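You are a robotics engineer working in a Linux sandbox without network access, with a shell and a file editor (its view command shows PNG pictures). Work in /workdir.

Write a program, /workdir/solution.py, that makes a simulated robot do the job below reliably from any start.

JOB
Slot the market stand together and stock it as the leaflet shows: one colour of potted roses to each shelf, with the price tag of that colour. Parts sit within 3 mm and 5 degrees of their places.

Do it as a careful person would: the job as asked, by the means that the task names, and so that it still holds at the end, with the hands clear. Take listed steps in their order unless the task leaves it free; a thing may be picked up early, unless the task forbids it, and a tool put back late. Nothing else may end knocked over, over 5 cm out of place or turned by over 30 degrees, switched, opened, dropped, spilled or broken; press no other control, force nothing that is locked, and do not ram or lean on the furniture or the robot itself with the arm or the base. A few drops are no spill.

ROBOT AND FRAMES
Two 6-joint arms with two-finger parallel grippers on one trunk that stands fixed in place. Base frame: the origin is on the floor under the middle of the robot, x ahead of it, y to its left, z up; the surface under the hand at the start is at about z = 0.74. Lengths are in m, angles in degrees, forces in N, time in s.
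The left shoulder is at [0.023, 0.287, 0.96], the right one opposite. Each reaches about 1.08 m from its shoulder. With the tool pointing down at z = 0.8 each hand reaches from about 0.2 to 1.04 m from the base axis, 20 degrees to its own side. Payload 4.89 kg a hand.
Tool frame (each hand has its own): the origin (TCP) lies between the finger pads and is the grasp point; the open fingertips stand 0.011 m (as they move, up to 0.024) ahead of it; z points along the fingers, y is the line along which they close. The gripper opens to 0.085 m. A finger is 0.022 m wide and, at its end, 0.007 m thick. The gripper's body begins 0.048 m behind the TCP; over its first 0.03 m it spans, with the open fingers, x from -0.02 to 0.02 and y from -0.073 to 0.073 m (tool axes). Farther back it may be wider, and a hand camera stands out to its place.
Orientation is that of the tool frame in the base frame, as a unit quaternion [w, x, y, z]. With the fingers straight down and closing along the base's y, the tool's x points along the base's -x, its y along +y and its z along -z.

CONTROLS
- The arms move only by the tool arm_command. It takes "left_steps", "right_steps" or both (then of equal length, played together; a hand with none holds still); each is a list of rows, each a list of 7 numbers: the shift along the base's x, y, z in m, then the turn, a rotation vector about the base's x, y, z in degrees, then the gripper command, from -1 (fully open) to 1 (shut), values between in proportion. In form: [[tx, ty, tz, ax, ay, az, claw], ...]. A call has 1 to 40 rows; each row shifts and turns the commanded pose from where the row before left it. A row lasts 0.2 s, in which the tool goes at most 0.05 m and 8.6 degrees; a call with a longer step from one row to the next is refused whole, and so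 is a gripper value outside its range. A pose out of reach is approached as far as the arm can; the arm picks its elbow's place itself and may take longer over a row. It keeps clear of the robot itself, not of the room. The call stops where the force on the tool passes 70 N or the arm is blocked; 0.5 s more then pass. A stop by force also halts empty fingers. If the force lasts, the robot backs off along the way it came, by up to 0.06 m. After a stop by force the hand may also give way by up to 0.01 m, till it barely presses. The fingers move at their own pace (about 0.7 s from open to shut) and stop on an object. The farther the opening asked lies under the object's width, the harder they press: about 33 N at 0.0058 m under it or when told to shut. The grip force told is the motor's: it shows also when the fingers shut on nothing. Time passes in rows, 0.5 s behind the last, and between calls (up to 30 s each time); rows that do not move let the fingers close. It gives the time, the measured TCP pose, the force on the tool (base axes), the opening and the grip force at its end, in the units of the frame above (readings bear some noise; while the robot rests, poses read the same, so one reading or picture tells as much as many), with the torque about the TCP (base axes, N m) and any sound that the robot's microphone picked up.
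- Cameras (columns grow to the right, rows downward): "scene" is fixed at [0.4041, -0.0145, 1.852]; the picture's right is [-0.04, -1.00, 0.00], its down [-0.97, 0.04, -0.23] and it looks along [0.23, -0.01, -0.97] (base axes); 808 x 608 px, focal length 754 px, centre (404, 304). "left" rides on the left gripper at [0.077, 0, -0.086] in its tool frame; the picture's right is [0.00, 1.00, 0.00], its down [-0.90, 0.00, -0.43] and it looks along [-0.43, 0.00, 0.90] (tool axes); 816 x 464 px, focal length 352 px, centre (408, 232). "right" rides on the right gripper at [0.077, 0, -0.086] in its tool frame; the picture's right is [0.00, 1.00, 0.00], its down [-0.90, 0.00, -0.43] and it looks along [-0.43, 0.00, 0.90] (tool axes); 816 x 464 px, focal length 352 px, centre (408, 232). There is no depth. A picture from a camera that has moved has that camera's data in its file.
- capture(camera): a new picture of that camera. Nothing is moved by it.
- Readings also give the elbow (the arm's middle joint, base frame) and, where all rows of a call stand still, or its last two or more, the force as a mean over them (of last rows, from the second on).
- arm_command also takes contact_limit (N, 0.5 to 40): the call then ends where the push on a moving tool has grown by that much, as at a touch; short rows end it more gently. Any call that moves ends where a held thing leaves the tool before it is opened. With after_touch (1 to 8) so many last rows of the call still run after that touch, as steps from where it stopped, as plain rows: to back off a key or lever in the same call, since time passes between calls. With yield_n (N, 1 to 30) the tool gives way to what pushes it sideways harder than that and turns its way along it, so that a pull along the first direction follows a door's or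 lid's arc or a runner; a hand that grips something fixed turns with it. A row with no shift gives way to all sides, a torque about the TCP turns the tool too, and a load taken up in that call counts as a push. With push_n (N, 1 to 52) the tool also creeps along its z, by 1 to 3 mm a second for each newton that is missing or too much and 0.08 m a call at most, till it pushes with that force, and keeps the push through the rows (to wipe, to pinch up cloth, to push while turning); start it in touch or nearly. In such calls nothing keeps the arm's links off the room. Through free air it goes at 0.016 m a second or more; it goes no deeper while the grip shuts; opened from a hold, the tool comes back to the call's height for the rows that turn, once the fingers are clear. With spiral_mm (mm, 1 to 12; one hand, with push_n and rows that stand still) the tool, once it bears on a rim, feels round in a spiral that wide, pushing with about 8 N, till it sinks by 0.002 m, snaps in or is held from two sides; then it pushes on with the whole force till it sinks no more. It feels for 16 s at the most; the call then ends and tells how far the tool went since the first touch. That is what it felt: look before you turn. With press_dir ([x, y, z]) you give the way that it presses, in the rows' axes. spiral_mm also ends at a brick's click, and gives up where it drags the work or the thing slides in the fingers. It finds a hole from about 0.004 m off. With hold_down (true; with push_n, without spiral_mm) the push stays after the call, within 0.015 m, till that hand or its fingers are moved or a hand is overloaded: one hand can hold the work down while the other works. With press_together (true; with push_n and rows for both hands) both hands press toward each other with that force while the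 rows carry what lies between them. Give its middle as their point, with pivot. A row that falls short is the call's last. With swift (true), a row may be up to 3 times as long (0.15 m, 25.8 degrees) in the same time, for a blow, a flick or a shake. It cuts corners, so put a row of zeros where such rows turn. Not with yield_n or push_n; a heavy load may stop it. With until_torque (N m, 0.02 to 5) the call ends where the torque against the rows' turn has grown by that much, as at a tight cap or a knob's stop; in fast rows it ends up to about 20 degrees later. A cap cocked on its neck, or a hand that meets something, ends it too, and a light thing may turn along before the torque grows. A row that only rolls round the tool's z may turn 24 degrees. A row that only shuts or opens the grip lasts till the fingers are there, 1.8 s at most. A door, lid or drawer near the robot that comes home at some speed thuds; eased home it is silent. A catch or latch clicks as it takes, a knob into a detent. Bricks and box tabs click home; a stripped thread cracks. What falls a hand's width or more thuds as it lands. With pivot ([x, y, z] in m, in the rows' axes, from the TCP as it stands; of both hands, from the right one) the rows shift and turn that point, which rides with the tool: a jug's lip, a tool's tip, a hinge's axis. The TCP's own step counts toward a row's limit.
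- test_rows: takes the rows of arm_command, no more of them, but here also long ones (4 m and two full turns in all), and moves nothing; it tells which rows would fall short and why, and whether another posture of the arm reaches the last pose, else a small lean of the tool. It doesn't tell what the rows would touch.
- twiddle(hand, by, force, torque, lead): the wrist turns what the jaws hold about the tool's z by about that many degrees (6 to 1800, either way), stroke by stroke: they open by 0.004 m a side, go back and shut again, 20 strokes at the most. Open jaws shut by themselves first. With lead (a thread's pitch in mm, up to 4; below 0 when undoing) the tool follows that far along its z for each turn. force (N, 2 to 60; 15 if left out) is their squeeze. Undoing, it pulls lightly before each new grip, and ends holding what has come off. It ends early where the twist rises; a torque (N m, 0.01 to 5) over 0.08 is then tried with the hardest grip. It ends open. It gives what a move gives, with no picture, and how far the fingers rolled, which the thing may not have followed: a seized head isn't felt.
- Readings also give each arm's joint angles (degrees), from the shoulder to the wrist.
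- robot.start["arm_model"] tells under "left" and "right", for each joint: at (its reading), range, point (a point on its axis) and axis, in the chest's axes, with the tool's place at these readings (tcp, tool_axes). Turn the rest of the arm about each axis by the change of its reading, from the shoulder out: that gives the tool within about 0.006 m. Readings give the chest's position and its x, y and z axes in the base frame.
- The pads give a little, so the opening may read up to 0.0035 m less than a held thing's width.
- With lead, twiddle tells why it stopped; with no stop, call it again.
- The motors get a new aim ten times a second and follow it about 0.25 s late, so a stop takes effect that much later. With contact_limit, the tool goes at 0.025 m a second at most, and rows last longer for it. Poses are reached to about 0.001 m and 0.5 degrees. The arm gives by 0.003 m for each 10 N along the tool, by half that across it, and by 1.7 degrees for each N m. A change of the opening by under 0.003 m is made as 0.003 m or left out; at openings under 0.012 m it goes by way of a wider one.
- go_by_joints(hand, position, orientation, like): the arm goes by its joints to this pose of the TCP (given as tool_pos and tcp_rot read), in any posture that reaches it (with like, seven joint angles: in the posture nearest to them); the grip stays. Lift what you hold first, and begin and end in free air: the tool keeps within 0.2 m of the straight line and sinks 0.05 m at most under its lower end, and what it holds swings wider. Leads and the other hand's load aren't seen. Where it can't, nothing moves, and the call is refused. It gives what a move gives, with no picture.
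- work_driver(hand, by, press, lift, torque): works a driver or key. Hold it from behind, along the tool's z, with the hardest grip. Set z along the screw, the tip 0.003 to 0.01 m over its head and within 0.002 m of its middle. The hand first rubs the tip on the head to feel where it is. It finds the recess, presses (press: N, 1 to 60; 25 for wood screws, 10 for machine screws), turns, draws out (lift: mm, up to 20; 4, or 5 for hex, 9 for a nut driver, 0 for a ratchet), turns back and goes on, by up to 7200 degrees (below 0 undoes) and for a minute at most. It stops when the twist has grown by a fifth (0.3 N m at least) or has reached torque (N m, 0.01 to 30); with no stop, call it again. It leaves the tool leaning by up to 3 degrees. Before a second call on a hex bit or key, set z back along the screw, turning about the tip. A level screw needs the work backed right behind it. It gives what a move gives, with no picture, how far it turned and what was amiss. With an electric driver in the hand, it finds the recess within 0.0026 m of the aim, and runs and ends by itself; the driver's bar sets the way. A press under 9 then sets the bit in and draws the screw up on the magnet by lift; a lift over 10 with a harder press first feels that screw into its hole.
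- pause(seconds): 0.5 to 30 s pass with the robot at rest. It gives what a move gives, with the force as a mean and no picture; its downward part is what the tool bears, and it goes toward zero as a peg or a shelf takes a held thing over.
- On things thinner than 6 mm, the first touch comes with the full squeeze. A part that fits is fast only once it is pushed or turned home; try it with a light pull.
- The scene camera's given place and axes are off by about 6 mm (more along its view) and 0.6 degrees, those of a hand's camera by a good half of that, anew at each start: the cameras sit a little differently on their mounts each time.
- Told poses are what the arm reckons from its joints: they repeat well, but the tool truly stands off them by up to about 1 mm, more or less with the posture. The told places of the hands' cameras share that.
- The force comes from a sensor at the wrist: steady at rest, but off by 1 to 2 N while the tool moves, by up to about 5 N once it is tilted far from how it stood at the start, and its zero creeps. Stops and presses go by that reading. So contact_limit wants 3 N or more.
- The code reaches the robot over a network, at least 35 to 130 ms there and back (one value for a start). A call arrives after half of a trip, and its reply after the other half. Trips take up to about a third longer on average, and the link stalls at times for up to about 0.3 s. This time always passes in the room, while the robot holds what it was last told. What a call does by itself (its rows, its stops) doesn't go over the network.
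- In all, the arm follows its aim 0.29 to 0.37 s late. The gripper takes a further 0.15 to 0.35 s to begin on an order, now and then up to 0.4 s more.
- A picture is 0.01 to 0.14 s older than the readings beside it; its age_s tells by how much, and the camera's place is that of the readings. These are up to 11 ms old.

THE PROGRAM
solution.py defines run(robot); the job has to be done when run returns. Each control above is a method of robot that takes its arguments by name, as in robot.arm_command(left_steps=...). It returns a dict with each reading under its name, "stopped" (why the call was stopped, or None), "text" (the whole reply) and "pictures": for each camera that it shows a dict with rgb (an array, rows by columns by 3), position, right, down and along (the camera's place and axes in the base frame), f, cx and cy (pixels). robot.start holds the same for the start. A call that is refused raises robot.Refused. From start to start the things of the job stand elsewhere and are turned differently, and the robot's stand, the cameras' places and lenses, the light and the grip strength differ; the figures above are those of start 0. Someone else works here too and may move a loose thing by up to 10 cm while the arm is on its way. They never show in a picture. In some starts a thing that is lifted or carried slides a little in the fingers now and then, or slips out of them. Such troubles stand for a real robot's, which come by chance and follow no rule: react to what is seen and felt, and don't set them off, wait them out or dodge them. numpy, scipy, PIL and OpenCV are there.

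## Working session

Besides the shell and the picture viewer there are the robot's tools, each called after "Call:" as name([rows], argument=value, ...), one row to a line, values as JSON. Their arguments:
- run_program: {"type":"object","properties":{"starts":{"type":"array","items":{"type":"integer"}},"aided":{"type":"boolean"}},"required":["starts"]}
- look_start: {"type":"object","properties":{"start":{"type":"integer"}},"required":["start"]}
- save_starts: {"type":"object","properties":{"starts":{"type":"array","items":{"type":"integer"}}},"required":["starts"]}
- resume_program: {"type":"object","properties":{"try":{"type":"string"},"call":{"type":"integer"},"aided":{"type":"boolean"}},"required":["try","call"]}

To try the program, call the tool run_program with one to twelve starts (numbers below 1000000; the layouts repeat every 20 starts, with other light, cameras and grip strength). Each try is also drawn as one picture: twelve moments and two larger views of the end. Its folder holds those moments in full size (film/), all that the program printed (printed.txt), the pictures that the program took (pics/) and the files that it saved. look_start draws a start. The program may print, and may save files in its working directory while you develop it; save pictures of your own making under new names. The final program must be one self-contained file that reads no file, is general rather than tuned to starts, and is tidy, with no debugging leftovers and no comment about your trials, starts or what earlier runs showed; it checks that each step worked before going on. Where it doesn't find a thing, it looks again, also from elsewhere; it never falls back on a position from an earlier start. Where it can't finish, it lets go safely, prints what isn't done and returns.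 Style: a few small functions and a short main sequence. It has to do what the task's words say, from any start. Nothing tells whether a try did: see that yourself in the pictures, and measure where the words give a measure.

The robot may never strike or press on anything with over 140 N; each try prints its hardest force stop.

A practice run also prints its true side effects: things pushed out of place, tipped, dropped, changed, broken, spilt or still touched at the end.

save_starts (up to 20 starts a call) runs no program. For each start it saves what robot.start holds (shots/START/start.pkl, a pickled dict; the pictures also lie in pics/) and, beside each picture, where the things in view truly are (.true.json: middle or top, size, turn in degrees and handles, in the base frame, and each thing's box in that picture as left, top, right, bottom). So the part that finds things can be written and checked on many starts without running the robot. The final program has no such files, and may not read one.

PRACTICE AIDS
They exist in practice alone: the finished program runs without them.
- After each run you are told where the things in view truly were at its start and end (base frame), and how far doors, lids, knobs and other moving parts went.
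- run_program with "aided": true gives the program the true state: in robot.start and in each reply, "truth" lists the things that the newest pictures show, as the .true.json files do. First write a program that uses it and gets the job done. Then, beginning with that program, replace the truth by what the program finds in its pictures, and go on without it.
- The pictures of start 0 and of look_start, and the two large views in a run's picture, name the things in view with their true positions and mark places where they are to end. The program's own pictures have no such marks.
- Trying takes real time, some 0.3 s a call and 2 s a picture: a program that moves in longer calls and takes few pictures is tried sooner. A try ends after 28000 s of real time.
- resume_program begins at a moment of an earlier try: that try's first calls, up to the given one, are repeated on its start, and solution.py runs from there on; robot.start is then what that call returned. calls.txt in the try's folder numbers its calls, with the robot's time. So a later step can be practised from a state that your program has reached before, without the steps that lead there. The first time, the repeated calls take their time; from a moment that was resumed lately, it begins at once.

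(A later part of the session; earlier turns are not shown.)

View /workdir/runs/034_start218/film.png

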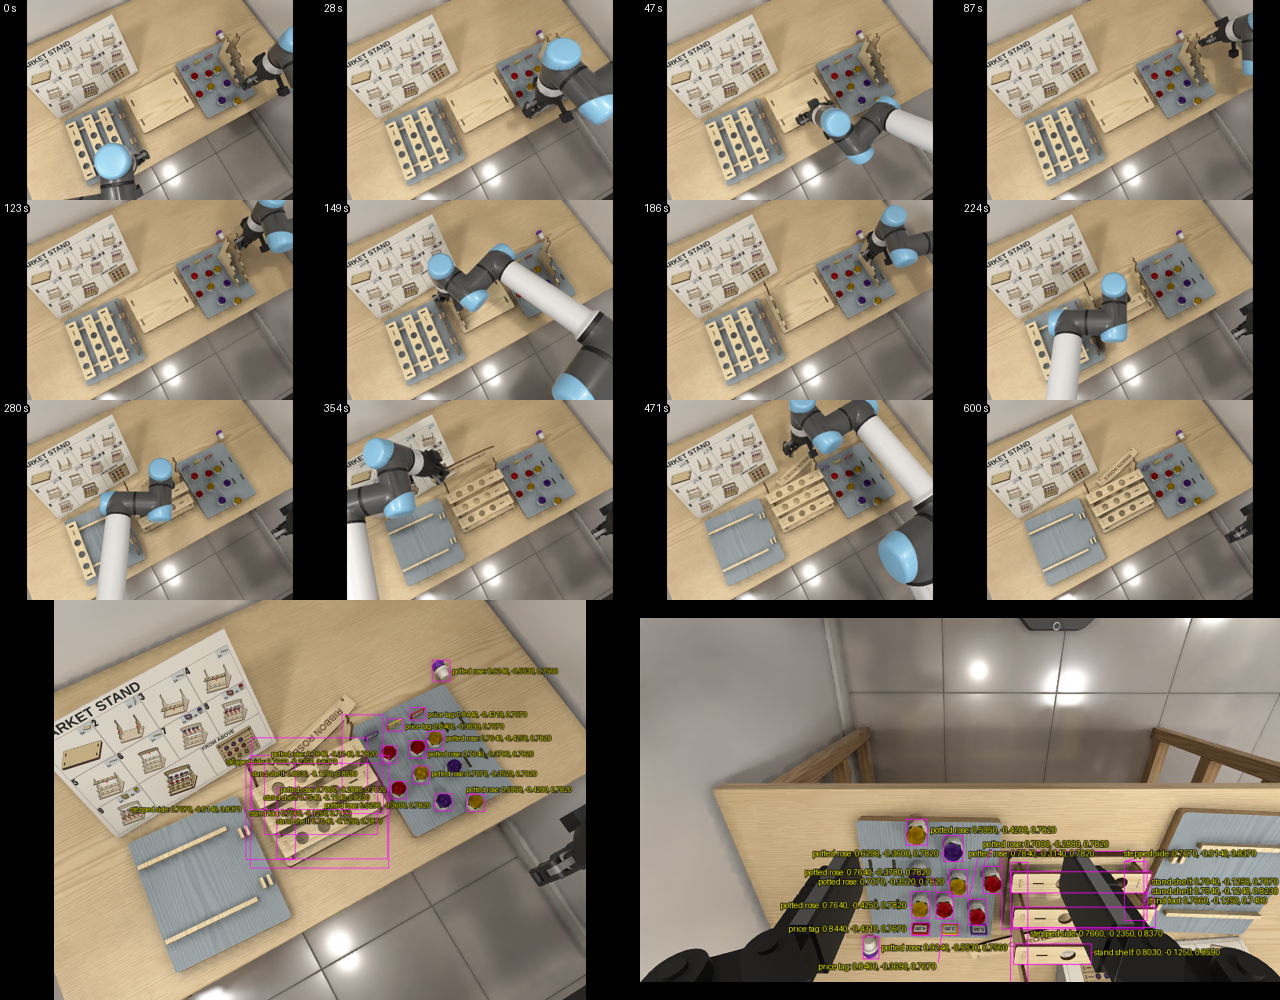

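```bash
cd /workdir && cat src/30_hand.py src/40_kinds.py
```

```text
# ---------------------------------------------------------------- arms

LINK_RADIUS = 0.07
WIDE = 0.085
STILL = np.zeros(6)
GRAIN = np.repeat([0.5 * MM, 0.35], 3)  # how far the arm's coarse steps alone leave it off its aim


class Trouble(Exception):
    """A step that did not work. `spot` is the place to look at before trying again."""

    def __init__(self, text, spot=None):
        super().__init__(text)
        self.spot = spot


class Chain:
    """An arm's kinematics, for telling beforehand whether it reaches a pose and where its joints then are."""

    def __init__(self, model, start):
        chest = shift(*start['chest position'])
        chest[:3, :3] = np.transpose(start['chest axes'])
        used = [k for k, axis in enumerate(model['axis']) if any(axis)]
        self.home, self.limits = np.array(model['at'])[used], np.array(model['range'])[used]
        self.limits[2, 0], self.limits[4] = 10, (15, 165)  # short of a straight elbow and a straight wrist
        self.points = apply(chest, model['point'])[used]
        self.axes = unit(np.array(model['axis'])[used] @ chest[:3, :3].T)
        self.tool = shift(*model['tcp'])
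        self.tool[:3, :3] = Rotation.from_matrix(np.transpose(model['tool_axes'])).as_matrix()
        self.tool = chest @ self.tool

    def forward(self, angles):
        """The tool's pose at these joint angles, and the joints' places and axes."""
        T, points, axes = np.eye(4), [], []
        turns = Rotation.from_rotvec(self.axes * (angles - self.home)[:, None], degrees=True).as_matrix()
        for point, axis, R in zip(self.points, self.axes, turns):
            points.append(apply(T, point))
            axes.append(T[:3, :3] @ axis)
            joint = shift(*(point - R @ point))
            joint[:3, :3] = R
            T = T @ joint
        return T @ self.tool, np.array(points), np.array(axes)

    def solve(self, target):
        """Joint angles for a pose, in the arm's present posture; None if it is out of reach."""
        angles = self.home.copy()
        for _ in range(30):
            T, points, axes = self.forward(angles)
            error = np.r_[target[:3, 3] - T[:3, 3], Rotation.from_matrix(target[:3, :3] @ T[:3, :3].T).as_rotvec()]
            if np.abs(error).max() < 2e-4:
                angles[-1] = (angles[-1] + 180) % 360 - 180
                return angles
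            J = np.hstack([np.cross(axes, T[:3, 3] - points), axes]).T
            step = np.degrees(J.T @ np.linalg.solve(J @ J.T + 1e-4 * np.eye(6), error))
            angles += step * min(1, 30 / max(np.abs(step[:-1]).max(), 1))
        return None


class Hand:
    """One arm with its gripper and camera.

    `aim` is the commanded pose, which the arm follows in coarse steps. `bound` is how far out to its side the table
    is known to go; a wall may stand beyond. `load` is the kind of thing in the fingers, `origin` and `grasp` where
    and how it was taken, and `held` its pose in the tool's frame.
    """

    def __init__(self, robot, name):
        self.robot, self.name, self.side = robot, name, 1 if name == 'left' else -1
        self.chain = Chain(robot.start['arm_model'][name], robot.start)
        self.lens, self.claw = np.zeros(6), -1.0
        self.load = self.origin = self.grasp = self.held = None
        self.bound = (self.side * self.chain.points[:, 1]).max() + LINK_RADIUS
        self._read(robot.start)
        self.aim = self.pose
        self.gains = View(robot.start['pictures'][name], self.lens, self.pose[:3, 3], self.gap).gains

    def _read(self, reply):
        w, x, y, z = reply[self.name + '_tcp_rot']
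        self.pose = shift(*reply[self.name + '_tool_pos'])
        self.pose[:3, :3] = Rotation.from_quat([x, y, z, w]).as_matrix()
        self.gap = reply[self.name + '_finger_gap']

    def _links(self, angles):
        joints = self.chain.forward(angles)[1][2:]
        return np.linspace(joints[:-1], joints[1:], 8).reshape(-1, 3)

    def outmost(self, target):
        """How far out to its side the arm comes at a pose."""
        angles = self.chain.solve(target)
        arm = 0 if angles is None else (self.side * self._links(angles)[:, 1]).max() + LINK_RADIUS
        return max(arm, -lowest(BODY_BOXES, target, (0, -self.side, 0)).min())

    def ease(self, target, cloud=None):
        """The least room, in degrees, that the joints have left at a pose.

        It is negative where the pose is out of reach, or takes the arm past the bound, to the table, to the trunk,
        to where the other hand is parked or into the cloud.
        """
        angles = self.chain.solve(target)
        if angles is None:
            return -1.0
        links = self._links(angles)
        inboard = any(((links[:, 0] < x) & (self.side * links[:, 1] < y)).any()
                      for x, y in ((0.24, 0.2), (0.54, -0.15)))
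        crowded = cloud is not None and cloud.query(links)[0].min() < LINK_RADIUS
        if inboard or crowded or links[:, 2].min() < TABLE + 0.06 or self.outmost(target) > self.bound:
            return -1.0
        return min(*(angles - self.chain.limits[:, 0]), *(self.chain.limits[:, 1] - angles))

    def path(self, a, b, pace):
        """The poses, row by row, on the straight line from a to b; in a wide turn the joints move evenly."""
        stops = [a, b]
        if np.linalg.norm(step_to(a, b)[3:]) > 40:
            ends = self.chain.solve(a), self.chain.solve(b)
            if ends[0] is not None and ends[1] is not None:
                for share in (0.25, 0.5, 0.75):
                    stops.insert(-1, self.chain.forward(ends[0] + share * (ends[1] - ends[0]))[0])
                    stops[-2][:3, 3] = (a + share * (b - a))[:3, 3]
        poses = []
        for start, end in zip(stops, stops[1:]):
            leg = step_to(start, end)
            count = int(np.ceil(max(np.linalg.norm(leg[:3]) / pace, np.linalg.norm(leg[3:]) / 8.4) - 1e-6))
            poses += [stepped(start, leg * (k + 1) / count) for k in range(count)]
        return poses

    def send(self, steps, **options):
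        """Play rows of shifts and turns with the present grip. Returns why the call was stopped, if it was."""
        for k in range(0, len(steps), 40):
            rows = [[*map(float, step), self.claw] for step in steps[k:k + 40]]
            reply = self.robot.arm_command(**{self.name + '_steps': rows}, **options)
            self._read(reply)
            for step in steps[k:k + 40]:
                self.aim = stepped(self.aim, step)
            lag = step_to(self.aim, self.pose)
            if reply['stopped'] or np.linalg.norm(lag[:3]) > 5 * MM:
                self.aim = self.pose
            elif len(steps) > 6 and not options:
                self.aim = stepped(self.aim, lag - 0.85 * np.clip(lag, -GRAIN, GRAIN))
            if self.load and not self.holds():
                spot, self.load = middle(self.load.shape, self.pose @ self.held), None
                raise Trouble('it slipped out of the fingers', spot)
            if reply['stopped']:
                return reply['stopped']
        return None

    def go(self, *targets, pace=0.045, **options):
        """Move through the poses, `pace` metres a row at most, and stand for a row at each."""
        steps = []
        for a, b in zip((self.aim, *targets), targets):
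            poses = [a] + self.path(a, b, pace)
            steps += [step_to(*pair) for pair in zip(poses, poses[1:])] + [STILL] * (len(poses) > 1)
        return self.send(steps, **options)

    def grip(self, gap, wait=True):
        """Set the opening, now or with the next move."""
        claw = float(np.clip(1 - 2 * gap / WIDE, -1, 1))
        changed, self.claw = claw != self.claw, claw
        if changed and wait:
            self.send([STILL])

    def boxes(self, gap):
        """Boxes round the gripper at this opening, and round its load with room to slide."""
        if not self.load:
            return gripper_boxes(gap)
        load = apply(self.held, self.load.shape.points)
        return np.vstack([gripper_boxes(self.gap), [np.c_[load.min(0), load.max(0) + (0, 0, 0.015)]]])

    def holds(self):
        return -self.load.squeeze / 2 < self.gap - self.grasp.width < 2.5 * MM

    def seize(self, kind, pose):
        """Shut the fingers on a thing at this pose. Tells whether they hold it; if not, they are drawn back."""
        self.grip(max(self.grasp.width - kind.squeeze, 0))
        self.load, self.origin, self.held = kind, pose, inv(self.grasp.pose)
        self.held[[0, 2], 3] = (inv(self.pose) @ pose)[[0, 2], 3]
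        if not self.holds():
            self.release()
        return self.load is kind

    def release(self):
        """Let go and draw the fingers back."""
        self.load = None
        self.grip(self.grasp.opening)
        self.go(self.aim @ at(z=-35), pace=0.012)

    def look(self):
        picture = self.robot.capture(camera=self.name)['pictures'][self.name]
        return View(picture, self.lens, self.pose[:3, 3], self.gap, self.gains)


def viewpoint(point, reach, yaw, lean):
    """The tool pose whose camera looks at a point from this far; `lean` tips the view toward the horizon."""
    tool = turn('z', yaw) @ turn('y', -lean) @ DOWN
    camera = tool @ CAMERA_MOUNT
    return shift(*(point - reach * camera[:3, 2] - camera[:3, 3])) @ turn('z', yaw) @ at(30) @ turn('y', -lean) @ DOWN


# ---------------------------------------------------------------- the kinds of things, and how each is seen and held

AREA = (0.40, 1.05), (-0.80, 0.70)
NEARBY = 0.13
SURE = 0.56
TILTS = 0, -15, 15, -30, 30
Grasp = namedtuple('Grasp', 'cost pose width opening spare floor')


def grasps(frames, tilts, bites, width, opening, least, floor=-99, corner=0, cost=0):
    """Ways to take a thing, as poses of the tool in its frame. Frames and bites come the best first; lengths in mm.

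    The fingers close along a frame's y onto its origin, and the tool is tilted about that line. The tips go past it
    by a bite, or by `least` if something stops them. Over the thing's seat they must stay above `floor`.
    `corner` shifts tilted fingers sideways, so that they take hold with their lower corner.
    """
    return [Grasp(cost + 0.3 * i + abs(tilt) / 25 + j,
                  frame @ turn('y', tilt) @ at(-np.sign(tilt) * corner, 0, finger_reach(width * MM) / MM - bite) @ DOWN,
                  *np.array([width, opening, bite - least, floor]) * MM)
            for (i, frame), tilt, (j, bite) in itertools.product(enumerate(frames), tilts, enumerate(bites))]


def flat_grasps(frame, bite, width, opening):
    """Ways to take a board that lies on either face by two of its edges. The frame's x is across the board."""
    return grasps([frame @ turn('z', spin) @ turn('y', way) for way in (90, -90) for spin in (0, 180)],
                  (0, 25, -25, 45, -45, 65, -65), (bite,), width, opening, 0, corner=10)


class Board:
    """A flat part of the kit, known by its edges.

    It is laid out with its origin at height `rest`, and `faces` are its turns when it lies flat. It looks the same when
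    turned by its `twins`. It goes `depth` into its seat, and has found its way in when it is under `slack` over it.
    `grasps` serve to set it in, and `regrasps` to move it to where one of those can be had.
    `play` is the doubt about its pose in the fingers, and `swings` the angles by which it may have turned in them.
    """

    colour, squeeze, lookout = 'wood', 6 * MM, (0.05, 0.08)
    play, swings = (0.6, 0.5, 0.3, 0.3, 0.3, 0.7), ()

    def __init__(self, name, shape, rest, faces=(), twins=(), depth=0, slack=0, holds=(), regrasps=()):
        self.name, self.shape, self.rest, self.faces, self.twins = name, shape, rest, faces, [SAME, *twins]
        self.depth, self.slack, self.marks = depth * MM, slack * MM, shape.points
        self.grasps, self.regrasps = holds, regrasps
        self.lying = [resting(shape, turn('z', yaw) @ face, 0)
                      for yaw in (0, 180, 45, 135, -45, -135, 90, -90) for face in faces]

    def _fit(self, views, guess, spread, others, **options):
        views = best_views(views, apply(guess, self.shape.points))
        return fit(views, self.shape, guess, spread, self.colour, others, **options)

    def _guesses(self, views, rests, area, count):
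        return search(views, self.shape, rests, area, self.colour, count)

    def _sure(self, fits):
        return [T for share, T in sorted(fits, key=lambda pair: -pair[0]) if share > SURE]

    def _leaning(self, heights, rolls):
        return [resting(self.shape, turn('xy', (roll, pitch)) @ face, z) for face in self.faces for z in heights
                for roll in rolls for pitch in (0, -4, 4, -8, 8, -13, 13, -19, 19, -25, 25, -31, 31)]

    def find(self, views, others, area=AREA, lean=0):
        """Poses, the surest first, at which the views show such a thing as laid out, or leaning by some degrees."""
        fits = (self._fit(views, T, (5, 5, 1, lean, lean, 3), others)
                for T in self._guesses(views, [shift(z=self.rest)], area, 8))
        return [at_height(T, self.rest) for T in self._sure(fits)]

    def find_near(self, views, others, spot):
        """Poses of such things near a spot: as laid out, lying flat, or leaning."""
        area, wider = (np.add.outer(spot[:2], (-reach, reach)) for reach in (NEARBY, 2 * NEARBY))
        yield from self.find(views, others, area, lean=3)
        level = [resting(self.shape, face, z) for face in self.faces for z in np.arange(TABLE, TRAY + 0.05, 0.009)]
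        leaning = self._leaning((TABLE, TRAY), (0, -9, 9, -20, 20))
        steep = self._leaning((TABLE, TRAY, TRAY + 0.018), (0, -15, 15, -32, 32, -45, 45))
        for rests, area in ((level, wider), (leaning, area), (steep, area)):
            yield from self._sure(self._fit(views, T, (5, 5, 5, 4, 4, 3), others, reaches=(12, 8, 5, 3, 2, 2))
                                  for T in self._guesses(views, rests, area, 16))

    def confirm(self, view, guess, others):
        """The thing's pose, if the view shows it about where it was; else None."""
        share, T = self._fit([view], guess, (2, 2, 0.5, 0, 0, 1), others)
        return at_height(T, guess[2, 3]) if share > 0.5 else None

    def over_seat(self, views, seat, others):
        """The thing's pose, if the views show it in its seat or somewhat over it; else None."""
        fits = [self._fit(views, raised(seat, height), (1, 1, 2, 1, 1, 1), others) for height in (0, 5 * MM, 10 * MM)]
        return next(iter(self._sure((share + 0.05 * (k == 0), T) for k, (share, T) in enumerate(fits))), None)

    def in_hand(self, view, held):
        """The thing's pose in the tool's frame, about `held` unless it has slid; None if it is not seen there."""
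        def shown(T):
            return len(visible_edges(view, self.shape, T, self.colour, ())[0])

        def sighted(slip, spread=(2, 0.5, 2, 0.4, 3, 0.7)):
            """A fit counts for less where it would leave far fewer edges in sight, as with a tag swung edge on."""
            share, T = fit([view], self.shape, view.tool @ slip @ held, spread, self.colour, frame=view.tool)
            return share * min(1, 1.3 * shown(T) / shown(view.tool @ held)), T

        (share, T), slid = sighted(SAME, self.play), sighted(SAME)
        if slid[0] > share - 0.02 and middle(self.shape, slid[1])[2] < middle(self.shape, T)[2] - 2 * MM:
            share, T = slid
        if share < 0.9:
            ways = [(0, 0, 1), -view.tool[2, :3] * (1, 0, 1)][:1 + (view.tool[2, 2] > -0.95)]
            slips = [at(*np.multiply(way, far)) for way in ways for far in range(0, 24, 3)]
            slid = surest(map(sighted, slips + [at(z=17) @ turn('y', angle) @ at(z=-17) for angle in self.swings]))
            share, T = slid if slid[0] > share + 0.1 else (share, T)
        return inv(view.tool) @ T if share > 0.45 else None


class Sign(Board):
    """The sign. Only its short ends tell its place along its length."""

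    def _guesses(self, views, rests, area, count):
        return [T @ at(x) for T in super()._guesses(views, rests, area, count) for x in (0, -14, 14)]


class Tag(Board):
    """A price tag: a coloured plate round a white label. It is taken by its ends, as the sign stands just behind."""

    lookout, play, swings = (0, 0.035), (1, 0.5, 0.4, 0.3, 2, 0.7), range(-35, 36, 7)
    border = np.array([(x, 0, z) for x in (-15.7, -8, 0, 8, 15.7) for z in (3.4, 14, 25.6)
                       if abs(x) > 8 or z != 14]) * MM
    label = np.array([(x, 0, z) for x in (-11, 11) for z in (9, 21)]) * MM
    tab, beside = (np.array([(x, 0, z) for x in xs for z in (-3, -7)]) * MM for xs in ((-6, 0, 6), (-15, 15)))

    def __init__(self, colour):
        super().__init__(
            colour + ' tag', TAG, TRAY, [turn('x', 90)], [turn('z', 180)], depth=10, slack=3,
            holds=grasps([at(z=22, spin=90), at(z=22, spin=-90)], (0, -15, 15, -30), (6, 2), 36, 41, 1, floor=21),
            regrasps=grasps([at(z=22), at(z=22, spin=180)], TILTS, (8,), 3, 16, 2)
            + flat_grasps(at(z=21, spin=90), 2.3, 36, 43))
        self.colour, self.tint = colour, 0.22 if colour == 'purple' else 0.38

    def _tone(self, views, T, points, colour):
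        tones = np.concatenate([view.sample(colour, view.project(apply(T, points))) for view in views])
        return np.nansum(tones) / max(np.sum(~np.isnan(tones)), 1)

    def _fit(self, views, guess, spread, others, **options):
        """As for any board, but a tag counts only in its own colour."""
        share, T = super()._fit(views, guess, spread, others, **options)
        views = best_views(views, apply(T, self.border))
        tones = {colour: self._tone(views, T, self.border, colour) for colour in TINTS}
        return share * (tones.pop(self.colour) > max(tones.values()) + 0.1), T

    def find_near(self, views, others, spot):
        """Poses of such a tag near a spot, turned in any way. Its wooden tab tells which edge is the lower one."""
        def hue(T):
            return self._tone(views, T, self.border, self.colour) - self._tone(views, T, self.label, self.colour)

        def tabbed(T):
            return sum(self._tone(views, T, self.tab, tone) - self._tone(views, T, self.beside, tone)
                       for tone in ('wood', 'yellow'))

        for point in spots(views, self.colour, self.tint, (15, 0), (30, 25)):
            if distance(point[:2], spot[:2]) < NEARBY:
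                guesses = (shift(*point) @ turn('xz', (lean, yaw)) @ at(z=-14)
                           for lean in (0, 30, 60, 90) for yaw in range(0, 360, 10))
                fits = [self._fit(views, T, (3, 3, 3, 12, 12, 8), others) for T in sorted(guesses, key=hue)[-12:]]
                for T in self._sure(fits)[:1]:
                    fits = [self._fit(views, T @ flip, (3, 3, 3, 12, 12, 8), others, reaches=(3, 2, 2))
                            for flip in (SAME, at(z=28) @ DOWN)]
                    yield surest((share + tabbed(T), T) for share, T in fits)[1]
        yield from self.find(views, others, np.add.outer(spot[:2], (-NEARBY, NEARBY)))

    def in_hand(self, view, held):
        """As for any board; but held by its faces, a tag shows too little, nor does it swing."""
        return held if abs(held[1, 1]) > 0.9 else super().in_hand(view, held)


class Rose:
    """A potted rose, known by its coloured head and white pot. It is taken gently by the pot's collar."""

    shape, rest, squeeze, depth, slack, lookout, swings = ROSE, TRAY, 3 * MM, 18 * MM, 15.5 * MM, (0, 0.035), ()
    marks, twins = np.array([(0, 0, 0), (0, 0, ROSE_HEAD)]), [turn('z', yaw) for yaw in range(0, 360, 18)]
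    fallen = [DOWN] + [turn('yz', (lean, yaw)) for lean in (90, 60) for yaw in range(0, 360, 5)]
    lying = [resting(ROSE, turn('zyz', (90, -90, yaw)), 0) for yaw in (0, -40, 40, -80, 80)]
    regrasps = grasps([at(z=22, spin=90)], (0, -25, 25, -42, 50, -70, 70, -90, 90, -110, 110, -135, 135, -160, 160),
                      (11, 5), 32, 42, 1)
    grasps = (grasps([at(z=22, spin=spin) for spin in (90, -90, 54, 126)], (0, -20, 20), (11, 5), 32, 42, 1, floor=19.5)
              + grasps([at(z=22, spin=spin) for spin in (90, -90)], (-42, 50), (5,), 32, 42, 1, floor=19.5))

    def __init__(self, colour):
        self.name, self.colour, self.tint = colour + ' rose', colour, 0.48

    def find(self, views, others):
        """Poses at which the views show such a rose standing on a tray."""
        heads = spots(views, self.colour, self.tint, (11.5, 10), (18.5, 17.5))
        return [shift(*head[:2], TRAY) for head in heads if abs(head[2] - ROSE_HEAD - TRAY) < 5 * MM]

    def find_near(self, views, others, spot):
        """Poses of such roses near a spot. One counts as fallen if it is low or its pot stands out; else as upright."""
        tags = [middle(TAG, T) for shape, T in others if shape is TAG]
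        for head in spots(views, self.colour, self.tint, (11.5, 3.5), (18.5, 17.5)):
            if distance(head[:2], spot[:2]) < NEARBY and all(distance(head, tag) > 0.015 for tag in tags):
                doubt, T = self._settle(views, head, SAME)
                if doubt > 1 or abs(T[2, 3] - TRAY) > MM:
                    doubts, poses = zip(*(self._settle(views, head, attitude) for attitude in self.fallen))
                    merits = self._pot_contrast(views, head, np.array(poses)) - 0.2 * np.array(doubts)
                    if merits.max() > 0.2 - 0.2 * doubt or head[2] < TABLE + 0.026:
                        doubt, T = doubts[merits.argmax()], poses[merits.argmax()]
                if doubt < 2.5:
                    yield T

    def _settle(self, views, head, attitude):
        """For a rose turned thus near where its colour is seen, the views' disagreement (mm) and the pose.

        It may rest on the table or on a tray, or else be held up by something at the height where it is seen.
        """
        T, options = shift(*head) @ attitude @ shift(z=-ROSE_HEAD), [(9.0, SAME)]
        low = apply(T, self.shape.points)[:, 2].min()
        for z, doubt in ((TABLE, 0), (TRAY, 0), (max(low, TABLE), 0.6)):
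            seen = self._sightings(views, raised(T, z - low), 14 * MM)
            if len(seen) > 1:
                pose = np.median(seen, axis=0)
                scatter = np.minimum(distance(np.array(seen)[:, :3, 3], pose[:3, 3]) / MM, 4)
                options.append((doubt + (scatter.sum() + 2) / len(seen) + 0.5 * (0.1 < pose[2, 2] < 0.9), pose))
        return min(options, key=lambda pair: pair[0])

    def _pot_contrast(self, views, spot, poses):
        """For each of these poses near a spot, how much whiter the views are at the pot than round it."""
        origins, axes, contrasts = poses[:, :3, 3], poses[:, :3, 2], []
        for view in views:
            span = np.linspace(-55, 55, 51) * MM * view.f / distance(spot, view.eye)
            pixels = view.project(spot) + np.array(list(itertools.product(span, span)))
            white = view.sample('white', pixels)
            rays, white = view.rays(pixels[~np.isnan(white)]), white[~np.isnan(white)]
            to_head, to_collar, to_pot = (
                np.linalg.norm(np.cross((origins + height * axes - view.eye)[:, None], rays), axis=2) / MM
                for height in (ROSE_HEAD, 22 * MM, 10 * MM))
            beyond = np.minimum(to_collar - 15, to_pot - 12)
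            inside = (beyond < 0) & ((to_head > 17) | (axes @ rays.T > 0.3))
            around = (beyond > 3) & (beyond < 9) & (to_head > 20)
            if len(white) > 1600:
                pot, ground = inside @ white / (inside.sum(1) + 5), (around @ white ** 2 / (around.sum(1) + 1)) ** 0.5
                contrasts.append(contrast(pot, ground, 'white'))
        return np.mean(contrasts or [np.zeros(len(poses))], axis=0)

    def confirm(self, view, guess, others, within=5 * MM):
        """The guess, shifted level to where the view shows a head; None if none is near."""
        axis, weights, misses = guess[:3, 2], np.array([1, 1, 6]), []
        from_above = axis @ unit(view.eye - guess[:3, 3]) > 0.8  # the petals' higher rim then gives the outline
        head = apply(guess, (0, 0, ROSE_HEAD + 2 * MM * from_above))
        reach = distance(head, view.eye)
        for ray, size in patches(view, self.colour, self.tint):
            (long, short), along = size * reach / MM, ray @ axis
            behind_pot = along > -0.3
            if 11 < long < 20 and short > (3.5 if behind_pot else 8):
                covered = behind_pot * max(np.hypot(10.3, 15 * along) - short, 0) * MM
                ray = ray - unit(axis - along * ray) * covered / reach
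                misses.append(view.eye - head + ray * ((head - view.eye) @ (ray * weights)) / (ray @ (ray * weights)))
        best = min(misses, key=np.linalg.norm, default=None)
        return None if best is None or np.linalg.norm(best) > within else shift(*best[:2]) @ guess

    def _sightings(self, views, guess, within):
        return [T for T in (self.confirm(view, guess, (), within) for view in views) if T is not None]

    def over_seat(self, views, seat, others):
        """The rose's pose, if the views show its head about where it is due; else None."""
        seen = self._sightings(views, seat, 5 * MM)
        return np.median(seen, axis=0) if seen else None

    def in_hand(self, view, held):
        return held


FOOT_BOARD = Board('foot', FOOT, TRAY)
SIDE_BOARD = Board(
    'side', SIDE, TRAY, [turn('y', 90), turn('y', -90)], depth=12, slack=6,
    holds=grasps([at(0, 29, 90, spin=90)], (0, -15, 15, -30), (10,), 6, 20, 4),
    regrasps=flat_grasps(at(0, POST_Y, 118), 3.8, 26, 38))
SHELF_BOARD = Board(  # taken by its long edges, or else by two holes
    'shelf', SHELF, TRAY + 0.012, [SAME], [at(z=6) @ turn('x', 180)], depth=8, slack=1.8,
    holds=grasps([at(x, 0, 3, spin) for x in (0, -40, 40) for spin in (0, 180)], TILTS, (12, 3), 45, 58, 0)
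    + grasps([at(x, 0, 3, spin) for x in (5.5, -47.5) for spin in (90, -90)], (0,), (6, 3), 36, 42, 0, cost=2),
    regrasps=grasps([at(x, 0, 3, spin) for x in (0, -40, 40, -105, 105) for spin in (0, 180)],
                    TILTS, (8, 3), 45, 52, 0))
SIGN_BOARD = Sign(
    'sign', SIGN, TRAY, [turn('x', 90)], [turn('z', 180)], depth=24, slack=2.5,
    holds=grasps([at(spin=spin) @ at(-48, 0, 30) for spin in (0, 180)], TILTS, (10,), 6, 20, 2),
    regrasps=[grasp for x, width in ((40, 47.7), (70, 46.6), (95, 45)) for grasp in flat_grasps(
        at(x, 0, width / 2) @ turn('xz', (90, 90)), 3.8, width, width + 8) if grasp.pose[0, 2] < 0.5])
COLOURS = 'purple', 'red', 'yellow'
ROSES = {colour: Rose(colour) for colour in COLOURS}
TAGS = {colour: Tag(colour) for colour in COLOURS}

# The leaflet's steps in their order: each thing, and its place in the frame of the foot.
SHELVES = [at(0, y, z) for y, z in zip(STEP_Y, STEP_Z)]
FRAME = [(SIDE_BOARD, at(x)) for x in (-SIDE_X, SIDE_X)] + [(SHELF_BOARD, T) for T in SHELVES] \
    + [(SIGN_BOARD, at(0, POST_Y, POST_Z - 24))]
# A tag goes in as early as it can, since it may jolt its shelf; the rose next to it has to come first.
STOCK = [(TAGS[colour], shelf @ at(x, 0, 6)) if x == TAG_X else (ROSES[colour], shelf @ at(x, 0, -12))
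         for colour, shelf in zip(COLOURS, SHELVES[::-1]) for x in (HOLE_X[2], TAG_X, HOLE_X[1], HOLE_X[0])]
KINDS = list(dict.fromkeys(kind for kind, _ in FRAME + STOCK))
```

```bash
cd /workdir && cat src/50_room.py src/60_steps.py
```

```text
# ---------------------------------------------------------------- the table as a whole

STATIONS = ((0.56, 0.24), (0.72, 0.36), (0.77, 0.20)), ((0.54, 0.42), (0.74, 0.52), (0.60, 0.55), (0.66, 0.05))
CIRCLING = (0, 0, 0.32), (-45, 15, 0.27), (-100, 0, 0.27), (0, 25, 0.30), (55, 5, 0.27)
LENS_SPREAD = (3.5, 3.5, 7, 0.4, 0.4, 0.4)
HIGH, LOW = 0.21, 0.07


def clearance(boxes, poses, cloud):
    """The least distance, negative inside, from a cloud to boxes that ride with the tool through these poses."""
    least = 0.1
    for T in poses:
        local = apply(inv(T), cloud.data[distance(cloud.data, T[:3, 3]) < 0.3])[:, None]
        least = np.maximum(boxes[..., 0] - local, local - boxes[..., 1]).max(2).min(initial=least)
    return least


class Room:
    """What is known of the table, and the ways to learn more and to move over it.

    `stand` is the foot's pose and `built` lists the leaflet's steps that are done. `loose` has the poses of all other
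    things, `vacant` the free places on the trays for each shape, and `snags` the tool's poses at which a grasp failed.
    """

    def __init__(self, robot):
        self.robot = robot
        self.left, self.right = self.hands = Hand(robot, 'left'), Hand(robot, 'right')
        self.stand, self.built, self.loose = None, [], {kind: [] for kind in KINDS}
        self.vacant, self.snags, self.headroom = {kind.shape: [] for kind in KINDS}, [], HIGH

    def known(self):
        """Every known thing's kind and pose."""
        seated = [] if self.stand is None else [(kind, self.stand @ T) for kind, T in [(FOOT_BOARD, SAME)] + self.built]
        return seated + [(kind, T) for kind, poses in self.loose.items() for T in poses]

    def things(self, but=None):
        return [(kind.shape, T) for kind, T in self.known() if T is not but]

    def cloud(self, but=None):
        return cKDTree(np.vstack([np.zeros((0, 3))] + [apply(T, shape.points) for shape, T in self.things(but)]))

    def filled(self, place):
        return any(place is other for _, other in self.built)

    def undone(self):
        return [(kind, place) for kind, place in FRAME + STOCK if not self.filled(place)]

    def lacks(self, kind):
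        """Whether fewer loose things of this kind are known than the leaflet still needs."""
        return len(self.loose[kind]) < sum(other is kind for other, _ in self.undone())

    def note(self, kind, poses):
        """Take in newly seen things of a kind, as long as some are missing."""
        for T in poses:
            if not any(other.colour == kind.colour and overlap(kind.shape, T, other.shape, pose)
                       for other, pose in self.known()):
                self.loose[kind].append(T)
            if not self.lacks(kind):
                return

    def forget(self, kind, spot, radius):
        self.loose[kind] = [T for T in self.loose[kind] if distance(middle(kind.shape, T), spot) > radius]

    # ---- moving

    def other(self, hand):
        return self.left if hand is self.right else self.right

    def park(self, hand):
        spot = shift(0.42, hand.side * 0.35, 1.1) @ DOWN
        if distance(hand.aim[:3, 3], spot[:3, 3]) > 0.02:
            self._cross(hand, spot)

    def travel(self, hand, target):
        """Take a hand to a pose, over everything on the way, with the other one parked."""
        self.park(self.other(hand))
        self._cross(hand, target)

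    def _cross(self, hand, target):
        boxes, cloud = hand.boxes(max(hand.gap, WIDE * (1 - hand.claw) / 2)), self.cloud()
        hang = max(T[2, 3] - lowest(boxes, T).min() for T in (hand.aim, target))
        for inward in (0, 0.04, 0.08, 0.12, 0):
            for height in TRAY + hang + np.arange(self.headroom, 0.24, 0.015):
                ends = [raised(T, max(height - T[2, 3], 0)) for T in (hand.aim, target)]
                way = [ends[0], *(shift(y=-hand.side * inward) @ T for T in ends), ends[1]]
                poses = [ends[0]] + [T for leg in zip(way, way[1:]) for T in hand.path(*leg, 0.025)]
                if clearance(boxes, poses, cloud) > 0.012:
                    break
            if all(hand.outmost(T) < max(hand.bound, *map(hand.outmost, ends)) + MM for T in poses[::2]):
                break
        if stopped := hand.go(*way, target):
            self.headroom = HIGH
            raise Trouble(f'the {hand.name} arm {stopped}')

    # ---- looking

    def look_from(self, hand, target):
        self.travel(hand, target)
        return hand.look()

    def tour(self, hand, targets):
        """Views from these poses; an empty gripper is opened out of the camera's way."""
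        views = []
        for target in targets:
            self.travel(hand, target)
            if not hand.load:
                hand.grip(WIDE)
            views.append(hand.look())
        return views

    def overview(self, hand, stations):
        """Views of the hand's side of the table from high up; they also show where the table ends."""
        views = []
        for x, y in stations:
            target = shift(x, hand.side * y, 1.08) @ turn('y', 10) @ DOWN
            for view in self.tour(hand, [target] * int(hand.ease(target) > 5)):
                hand.bound = max(hand.bound, table_end(view, hand.side) + 0.005)
                views.append(view)
        return views

    def viewpoints(self, hand, spot):
        """Poses from which this hand can look at a spot from all round."""
        cloud, boxes, chosen = self.cloud(), hand.boxes(WIDE), []
        for yaw, lean, reach in CIRCLING:
            targets = (viewpoint(spot, reach + farther, hand.side * yaw, lean + more)
                       for more in (0, 10, 20) for farther in (0, 0.04, 0.08, 0.12))
            chosen += itertools.islice((T for T in targets if lowest(boxes, T).min() > TRAY + 0.06
                                        and clearance(boxes, [T], cloud) > 0.02 and hand.ease(T, cloud) > 8), 1)
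        return chosen

    def circle(self, spot):
        """Close views of a spot, taken by the hand that gets more of them."""
        spot = np.r_[spot[:2], TRAY]
        hands = self.hands if spot[1] > self.stand[1, 3] + 0.12 else self.hands[::-1]
        options = [(hand, self.viewpoints(hand, spot)) for hand in hands]
        hand, targets = max(options, key=lambda pair: min(len(pair[1]), 4))
        if len(targets) < 2:
            raise Trouble('no camera gets near the place')
        return self.tour(hand, targets)

    # ---- finding things

    def calibrate(self, hand):
        """Find the foot, and learn the camera's mounting error by looking at it from all round."""
        views = []
        for stations in STATIONS * 2:
            views += self.overview(hand, stations)
            for foot in FOOT_BOARD.find(sorted(views, key=lambda view: abs(view.eye[1]))[:1], ())[:1]:
                views += self.tour(hand, self.viewpoints(hand, foot[:3, 3]))
                for chosen, reaches in ((views[-5:], (14, 10, 6, 3, 2)), (views, (4, 3, 2))):
                    share, foot = fit(chosen, FOOT, foot, (10, 10, 3, 0, 0, 2), reaches=reaches,
                                      lens_spread=LENS_SPREAD)
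                if share > 0.7:
                    toward = self.right.chain.points[0] - foot[:3, 3]
                    self.stand = at_height(foot, TRAY) @ turn('z', 180 * (foot[:3, 1] @ toward > 0))
                    return views
                hand.lens[:], views = 0, []
        raise Trouble(f'the {hand.name} camera gives no clear view of the foot')

    def explore(self):
        """Find the foot and all parts. The foot is the same both ways round: its front is taken toward the right."""
        self.take_stock(self.calibrate(self.left) + self.calibrate(self.right))
        self.seek(KINDS)
        self.headroom = LOW

    def take_stock(self, views):
        for kind in filter(self.lacks, KINDS):
            self.note(kind, kind.find(views, self.things()))

    def rescan(self, views, spot, kinds):
        """From close views of a spot, note afresh the roses there and any missing thing of these kinds."""
        for rose in ROSES.values():
            self.forget(rose, np.r_[spot[:2], TRAY + 0.02], NEARBY - 0.03)
        for kind in filter(self.lacks, dict.fromkeys([*ROSES.values(), *kinds])):
            self.note(kind, kind.find_near(views, self.things(), spot))

    def stray(self, view, kind, visited):
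        """A spot at which the view shows this kind's colour where nothing of it is known; None if there is none."""
        known = [middle(other.shape, T) for other, T in self.known() if other.colour == kind.colour] + visited
        for ray, size in patches(view, kind.colour, kind.tint, least=20):
            spot = view.eye + ray * (TRAY + 0.02 - view.eye[2]) / ray[2]
            if all(low < v < high for v, (low, high) in zip(spot, AREA)) \
                    and 9 * MM < size[0] * distance(spot, view.eye) < 0.04 \
                    and all(np.linalg.norm(np.cross(point - view.eye, ray)) > 0.028 for point in known):
                return spot
        return None

    def seek(self, kinds):
        """Look from more and more places, and follow up patches of colour, until nothing of these kinds is missing."""
        visited = []
        for hand, stations in [(None, ())] + list(itertools.product(self.hands[::-1], STATIONS)):
            if not any(map(self.lacks, kinds)):
                return
            if hand:
                views = self.overview(hand, stations)
                self.take_stock(views)
            else:
                for arm in self.hands:
                    self.park(arm)
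                views = [View(self.robot.capture(camera='scene')['pictures']['scene'])]
            for kind, view in itertools.product(kinds, views):
                while kind.colour in TINTS and self.lacks(kind) and len(visited) < 8 \
                        and (spot := self.stray(view, kind, visited)) is not None:
                    visited.append(spot)
                    with contextlib.suppress(Trouble):
                        self.rescan(self.circle(spot), spot, TAGS.values())

    def sight_stand(self, views, *others):
        """Correct the stand's pose. With several views, look for it round about if it has been moved."""
        frame = Group([(FOOT, SAME)] + [(kind.shape, T) for kind, T in self.built if kind.colour == 'wood'])
        others = [*others] + [(kind.shape, self.stand @ T) for kind, T in self.built if kind.colour != 'wood']
        share, T = fit(views, frame, self.stand, (3, 3, 1, 0, 0, 1), others=others)
        if share < 0.6 and len(views) > 1:
            guesses = search(views, frame, [shift(z=TRAY)], np.add.outer(self.stand[:2, 3], (-NEARBY, NEARBY)))
            guesses = [guess @ turn('z', 180 * (guess[:3, 0] @ T[:3, 0] < 0)) for guess in guesses]
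            share, T = surest([(share, T)] + [fit(views, frame, guess, (5, 5, 1, 0, 0, 3)) for guess in guesses])
        if share < 0.5:
            raise Trouble('the stand is not where it was', self.stand[:3, 3])
        self.stand = at_height(T, TRAY)


# ---------------------------------------------------------------- choosing a hand and a grasp

PICK_LOOK = 60
HARD = 9
Plan = namedtuple('Plan', 'cost hand pose twin grasp goal', defaults=[None] * 5)


def lookout(kind, seat):
    """The tool's pose over a seat from which the camera sees both the held thing and the stand."""
    aside, height = kind.lookout
    return shift(*aside * seat[:2, 0], kind.depth + height) @ seat


def early(grasp, held):
    """How far over its seat a thing is let go, so that the fingertips stay above their floor."""
    return max(grasp.floor - lowest(finger_boxes(grasp.opening), inv(held)).min(), 0)


def strain(hand, pose, above, boxes, cloud, ground):
    """How awkward it is to bring the gripper's boxes to a pose and away again; infinite if the arm can't."""
    ease = hand.ease(pose, cloud)
    if ease < 4 or (ease := min(ease, hand.ease(above))) < 4:
        return np.inf
    swept = [raised(pose, h) for h in (0, 0.01, 0.025, 0.05, 0.09)] + [pose @ at(z=-20), pose @ at(z=-45)]
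    swept += [raised(above, h) for h in (0, 0.04, 0.1)]
    heights, fingers = lowest(boxes, pose), boxes[:, 2, 1] > 0  # the fingertips may just touch the ground
    room = min(clearance(boxes, swept, cloud), *np.where(fingers, 3 * (heights - ground) + 5 * MM, heights - TRAY))
    return max(25 - ease, 0) / 10 + max(5 - room / MM, 0) / 2 + max(-room / MM, 0) * 2


def plan(room, kind, poses, goals, grasps):
    """The easiest way to bring one of the things at these poses to one of the goals."""
    def from_above(T):
        return T[2, 2] < 0.05 and abs(T[2, 1]) < 0.6

    options, strains, clouds = [], {}, [room.cloud(but=pose) for pose in poses]
    for (k, pose), twin, grasp in itertools.product(enumerate(poses), kind.twins, grasps):
        start = pose @ twin @ grasp.pose
        if from_above(start) and early(grasp, inv(grasp.pose)) < kind.depth * 0.65:
            cost = grasp.cost + 4 * sum(np.abs(start - snag).max() < 0.3 and distance(start[:3, 3], snag[:3, 3]) < 0.015
                                        for snag in room.snags)
            for hand, goal in itertools.product(room.hands, goals):
                across = max(0, -hand.side * (pose[1, 3] - room.stand[1, 3])) / 0.1
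                turning = np.arccos(np.clip(np.sum((pose @ twin * goal)[:3, :3]) / 2 - 0.5, -1, 1)) / np.pi
                options.append((Plan(cost + across + turning, hand, pose, twin, grasp, goal), k))
    best = Plan(np.inf)
    for option, k in sorted(options, key=lambda pair: pair[0].cost):
        cost, hand, pose, twin, grasp, goal = option
        start, end = pose @ twin @ grasp.pose, raised(goal @ grasp.pose, early(grasp, inv(grasp.pose)))
        ground = TRAY if apply(pose, kind.shape.points)[:, 2].min() > TRAY - 4 * MM else TABLE
        for T, above, floor in ((start, start @ at(z=-PICK_LOOK), ground), (end, lookout(kind, end), TRAY)):
            key = hand, k, grasp.opening, *(T[:3] * 500).round().flat
            if cost < min(best.cost, 3 * HARD) and key not in strains:
                strains[key] = strain(hand, T, above, gripper_boxes(grasp.opening, filled=T is start), clouds[k], floor)
            cost += strains.get(key, np.inf)
        if cost < min(best.cost, 3 * HARD):
            best = option._replace(cost=cost)
    return best


# ---------------------------------------------------------------- picking and placing

RINGS = [(0, 0)] + disc(0, 0, 1.2 * MM, 6) + disc(0, 0, 2.3 * MM, 9)


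def pick(room, kind, choice):
    """Look at the thing once more and take it. Returns the hand."""
    _, hand, pose, twin, grasp, _ = choice
    spot, hand.grasp = middle(kind.shape, pose), grasp
    hand.grip(grasp.opening, wait=False)
    view = room.look_from(hand, pose @ twin @ grasp.pose @ at(z=-PICK_LOOK))
    room.forget(kind, spot, MM)
    room.snags.append(pose @ twin @ grasp.pose)
    seen = kind.confirm(view, pose, room.things())
    if seen is None:
        raise Trouble('it is not where it was', spot)
    target, advance = seen @ twin @ grasp.pose, finger_reach(grasp.width) - finger_reach(grasp.opening)
    if hand.go(target @ at(z=8 - PICK_LOOK), target, pace=0.005, contact_limit=5):
        if (inv(hand.pose) @ target)[2, 3] > grasp.spare + MM:
            hand.go(target @ at(z=-PICK_LOOK))
            raise Trouble('the fingers met something', spot)
        hand.go(hand.aim @ shift(z=-advance))
    if not hand.seize(kind, seen @ twin):
        raise Trouble('the fingers did not close on it', spot)
    room.snags.pop()
    if laid_out(kind, pose):
        vacate(room, kind, seen)
    return hand


def laid_out(kind, pose):
    return pose[2, 2] > 0.99 and abs(pose[2, 3] - kind.rest) < MM


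def vacate(room, kind, pose):
    """Note the places that a thing has left free. A side's slots take it either way round, and they also take tags."""
    if kind is SIDE_BOARD:
        room.vacant[SIDE] += [pose, pose @ at(spin=180)]
        room.vacant[TAG] += [pose @ at(0, y, 0, spin=90) for y in FOOT_SLOT_Y]
        room.vacant[ROSE].append(shift(*pose[:3, 3] + 0.022 * unit(room.stand[:3, 3] - pose[:3, 3])))
    elif kind.shape is not TAG:
        room.vacant[kind.shape].append(pose)


def sight_load(hand, view):
    """Take from a view how the held thing sits in the fingers."""
    held = hand.load.in_hand(view, hand.held)
    if held is None:
        raise Trouble('it is not seen in the fingers')
    hand.held = held


def lay_down(room, hand, goal):
    """Set the held thing down at a pose on the tray."""
    kind, view = hand.load, room.look_from(hand, raised(goal @ inv(hand.held), 0.035))
    with contextlib.suppress(Trouble):
        sight_load(hand, view)
    with contextlib.suppress(Trouble):
        insert(hand, goal @ inv(hand.held))
    hand.release()
    room.loose[kind].append(goal)


def rearrange(room, kind, poses, worth):
    """Move a thing that is hard to take to a free place: upright, or else lying handily. Tells whether it did."""
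    places = room.vacant[kind.shape]
    for pose in sorted(poses, key=lambda T: laid_out(kind, T)):
        cloud = room.cloud(but=pose)
        gaps = [cloud.query(middle(kind.shape, T))[0] for T in places]
        free = [places[k] for k in np.argsort(gaps)[-4:] if gaps[k] > 0.03]
        if not free or laid_out(kind, pose) and any(distance(pose[:3, 3], T[:3, 3]) < 5 * MM for T in places):
            continue
        upright = [T @ twin for T in free for twin in kind.twins]
        choice = plan(room, kind, [pose], upright, kind.regrasps)
        if choice.cost > HARD:
            lying = (T @ rest for rest in kind.lying for T in ([room.stand @ at(20)] if kind is SIDE_BOARD else free))
            handy = (T for T in lying if plan(room, kind, [T], upright, kind.regrasps).cost < HARD - 2)
            detour = plan(room, kind, [pose], list(itertools.islice(handy, 4)), kind.regrasps)
            choice = detour if detour.cost < choice.cost else choice
        if choice.cost < worth:
            lay_down(room, pick(room, kind, choice), choice.goal)
            return True
    return False


def meeting(giver, taker):
    """The giver's pose, tilted inward high over the table, in which the taker gets at the held thing most easily."""
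    def ease(T):
        target = T @ giver.held @ taker.grasp.pose
        return min(giver.ease(T), taker.ease(target), taker.ease(target @ at(z=-110))) if target[2, 2] < 0 else -99

    return max((shift(0.58, 0, 1.11) @ turn('xz', (-45 * giver.side, yaw)) @ DOWN @ at(spin=spin)
                for yaw in (0, -12, 12, -25, 25) for spin in (0, 180)), key=ease)


def hand_over(room, giver):
    """Pass the sign, picked up by its edges, to the other hand, which takes it by its faces. Returns that hand."""
    kind, taker = giver.load, room.other(giver)
    taker.grasp = kind.grasps[0]
    view = room.look_from(giver, meeting(giver, taker))
    with contextlib.suppress(Trouble):
        sight_load(giver, view)
    pose = giver.pose @ giver.held
    target = pose @ taker.grasp.pose
    taker.grip(taker.grasp.opening, wait=False)
    stopped = taker.go(target @ at(z=-110)) or taker.go(target @ at(z=-40), target, pace=0.005, contact_limit=5)
    if stopped or not taker.seize(kind, pose):
        taker.go(target @ at(z=-110))
        raise Trouble('the other hand did not get hold of it')
    taker.origin = room.vacant[SIGN][0]
    giver.release()
    giver.go(giver.aim @ at(z=-60))
    return taker


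def by_stand(room, spot):
    return distance(spot[:2], room.stand[:2, 3]) < 0.17


def fetch(room, kind, goal):
    """Take a thing for this goal; one that may lie on the stand or on others comes first. Returns the hand."""
    if not room.loose[kind]:
        room.seek([kind])
    if not room.loose[kind]:
        raise Trouble('it is not to be seen')
    for moves_left in reversed(range(6)):
        poses = [T for T in room.loose[kind] if by_stand(room, middle(kind.shape, T))
                 or kind.colour == 'wood' and not laid_out(kind, T)] or room.loose[kind]
        choice = plan(room, kind, poses, [goal], kind.grasps)
        if choice.cost < HARD or not moves_left or not (
                rearrange(room, kind, room.loose[kind], HARD + 3) or rearrange(room, kind, poses, choice.cost - 3)):
            break
    if choice.hand is None and kind is SIGN_BOARD and room.vacant[SIGN]:
        choice = plan(room, kind, poses, [at_height(poses[0] @ twin, 1.0) for twin in kind.twins], kind.regrasps)
    if choice.hand is None:
        room.forget(kind, spot := middle(kind.shape, poses[-1]), MM)
        raise Trouble('it is out of reach', spot)
    hand = pick(room, kind, choice)
    return hand if choice.goal is goal else hand_over(room, hand)


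def line_up(room, hand, place):
    """Look at the held thing and the stand in one picture. Returns the tool's pose with the thing in its place."""
    kind = hand.load
    view = room.look_from(hand, lookout(kind, room.stand @ place @ inv(hand.held)))
    sight_load(hand, view)
    if early(hand.grasp, hand.held) > kind.depth * 0.75:
        raise Trouble('it sits too deep in the fingers')
    room.sight_stand([view], (kind.shape, view.tool @ hand.held))
    if kind is SIDE_BOARD:
        gauge(room, hand, place)
    return room.stand @ place @ inv(hand.held)


def gauge(room, hand, place):
    """Touch the foot beside its slots with the held side: seen edge on, it may have slid down unnoticed."""
    beside = raised(room.stand @ shift(*0.9 * place[:3, 3]) @ inv(hand.held), hand.load.depth)
    hand.go(at_height(beside, hand.aim[2, 3]))
    hand.go(raised(beside, -5 * MM), pace=0.004, contact_limit=4)
    slid = hand.pose[2, 3] - beside[2, 3]
    if abs(slid) > 2 * MM:
        hand.held = inv(hand.pose) @ raised(hand.pose @ hand.held, -slid)
    hand.go(raised(hand.aim, 9 * MM))


def hover(hand, pose):
    """Come down to a pose close over a seat, and correct the arm until it reads right there."""
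    way = at_height(pose, hand.aim[2, 3] - 3 * MM), pose
    for _ in range(3):
        if hand.go(*way, pace=0.005, contact_limit=5):
            raise Trouble('it met something on the way down')
        if distance(hand.pose[:2, 3], pose[:2, 3]) < 0.6 * MM:
            return
        hand.aim, way = shift(*(hand.pose - hand.aim)[:3, 3]) @ hand.aim, [pose]


def sink(hand, *targets, **options):
    """Take the held thing down through these poses. One that can swing in the fingers is then looked at."""
    hand.go(*targets, **options)
    if hand.load.swings:
        seen = hand.load.in_hand(hand.look(), hand.held)
        if seen is None or distance(seen[:3, 3], hand.held[:3, 3]) > 2 * MM:
            raise Trouble('it has shifted in the fingers')
    return hand.pose[2, 3]


def insert(hand, seat):
    """Lower the held thing into its seat. Where it catches, try round about with light taps for the way in."""
    kind, stop = hand.load, early(hand.grasp, hand.held)
    z, home = np.inf, seat[2, 3] + max(kind.slack, min(stop + 1.5 * MM, kind.depth - 2.2 * MM))
    hover(hand, raised(seat, kind.depth + 4 * MM))
    for _ in range(5):
        z = rim = min(z, sink(hand, raised(seat, stop or -1.5 * MM), pace=0.0025, contact_limit=4))
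        for x, y in RINGS:
            if z >= home:
                over = at_height(shift(x, y) @ seat, rim + 1.3 * MM)
                z = sink(hand, at_height(hand.aim, over[2, 3]), over, raised(over, -3.7 * MM))
            if z < home:
                return
            if z < rim - 1.1 * MM:
                seat = shift(x, y) @ seat
                break
            rim = max(rim, z)
        else:
            break
    raise Trouble('it does not go in')


def put(room, hand, place):
    """Bring the held thing into its place and let go; after a miss, look again."""
    for tries_left in reversed(range(4)):
        try:
            insert(hand, line_up(room, hand, place))
            return hand.release()
        except Trouble as trouble:
            if not (hand.load and tries_left):
                raise
            if trouble.spot is not None:
                room.sight_stand(room.circle(trouble.spot))


def verify(room, kind, place, views, within=3 * MM):
    """Count a step as done if the views show the thing in its place. One that sits badly there is noted as loose."""
    room.sight_stand(views, (kind.shape, room.stand @ place))
    goal = room.stand @ place
    room.forget(kind, middle(kind.shape, goal), 0.02)
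    seen = kind.over_seat(views, goal, room.things())
    if seen is not None and distance(apply(seen, kind.marks), apply(goal, kind.marks)).max() < within:
        room.built.append((kind, place))
        return True
    if seen is not None and kind not in ROSES.values():
        room.loose[kind].append(seen)
    return False


def check(room, kind, hand, place):
    """Look at the thing just set in."""
    goal = room.stand @ place
    if kind.colour == 'wood':
        target = shift(*room.stand[:2, 3], goal[2, 3] + 0.15 + 0.08 * (kind is SIDE_BOARD)) @ turn('y', 10) @ DOWN
    else:
        target = raised(hand.aim, 0.04)
    if not verify(room, kind, place, [room.look_from(hand, target)]):
        room.note(kind, [raised(goal, kind.depth / 2)])  # for the hands to keep clear of, till it is looked at again
        raise Trouble('it does not sit in its place', middle(kind.shape, goal))


def recover(room, kind, place, spot):
    """After a mishap, put back what is held and look at the spot: the thing may even be in its place."""
    for hand in room.hands:
        if hand.load:
            spot = middle(hand.load.shape, hand.origin)
            lay_down(room, hand, hand.origin)
            room.forget(kind, spot, MM)
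    if spot is not None:
        views = room.circle(spot)
        if by_stand(room, spot):
            verify(room, kind, place, views)
        room.rescan(views, spot, [kind])
        room.seek([kind])


def set_in(room, kind, place):
    """Do one step of the leaflet, trying again after a mishap. Tells whether it is done."""
    spot = None
    for tries_left in reversed(range(6)):
        try:
            recover(room, kind, place, spot)
            if tries_left and not room.filled(place):
                hand = fetch(room, kind, room.stand @ place)
                put(room, hand, place)
                check(room, kind, hand, place)
            break
        except Trouble as trouble:
            print(f'{kind.name}: {trouble}')
            spot = None if room.filled(place) else trouble.spot
    return room.filled(place)


def review(room):
    """Look at the stand from all round, farther off, and take off the list whatever is no longer in its place."""
    views = room.circle(room.stand[:3, 3])
    for kind, place in room.built[len(FRAME):]:
        room.built = [step for step in room.built if step[1] is not place]
        verify(room, kind, place, views, within=5 * MM)


def stock(room):
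    """Set in the roses and tags, look the stand over, and make good what is then amiss."""
    for _ in range(2):
        if steps := room.undone():
            for kind, place in steps:
                set_in(room, kind, place)
            review(room)


def withdraw(room):
    """Set down anything still held, take the hands clear and tell what is not done."""
    for hand in room.hands:
        with contextlib.suppress(Trouble, room.robot.Refused):
            if hand.load:
                hand.go(at_height(hand.aim, TRAY), pace=0.005, contact_limit=4)
                hand.release()
            room.park(hand)
    for kind, _ in room.undone():
        print('not done:', kind.name)


def run(robot):
    room = Room(robot)
    try:
        room.explore()
        if all(set_in(room, kind, place) for kind, place in FRAME):
            stock(room)
    except (Trouble, robot.Refused) as trouble:
        print('stopped:', trouble)
    withdraw(room)
```

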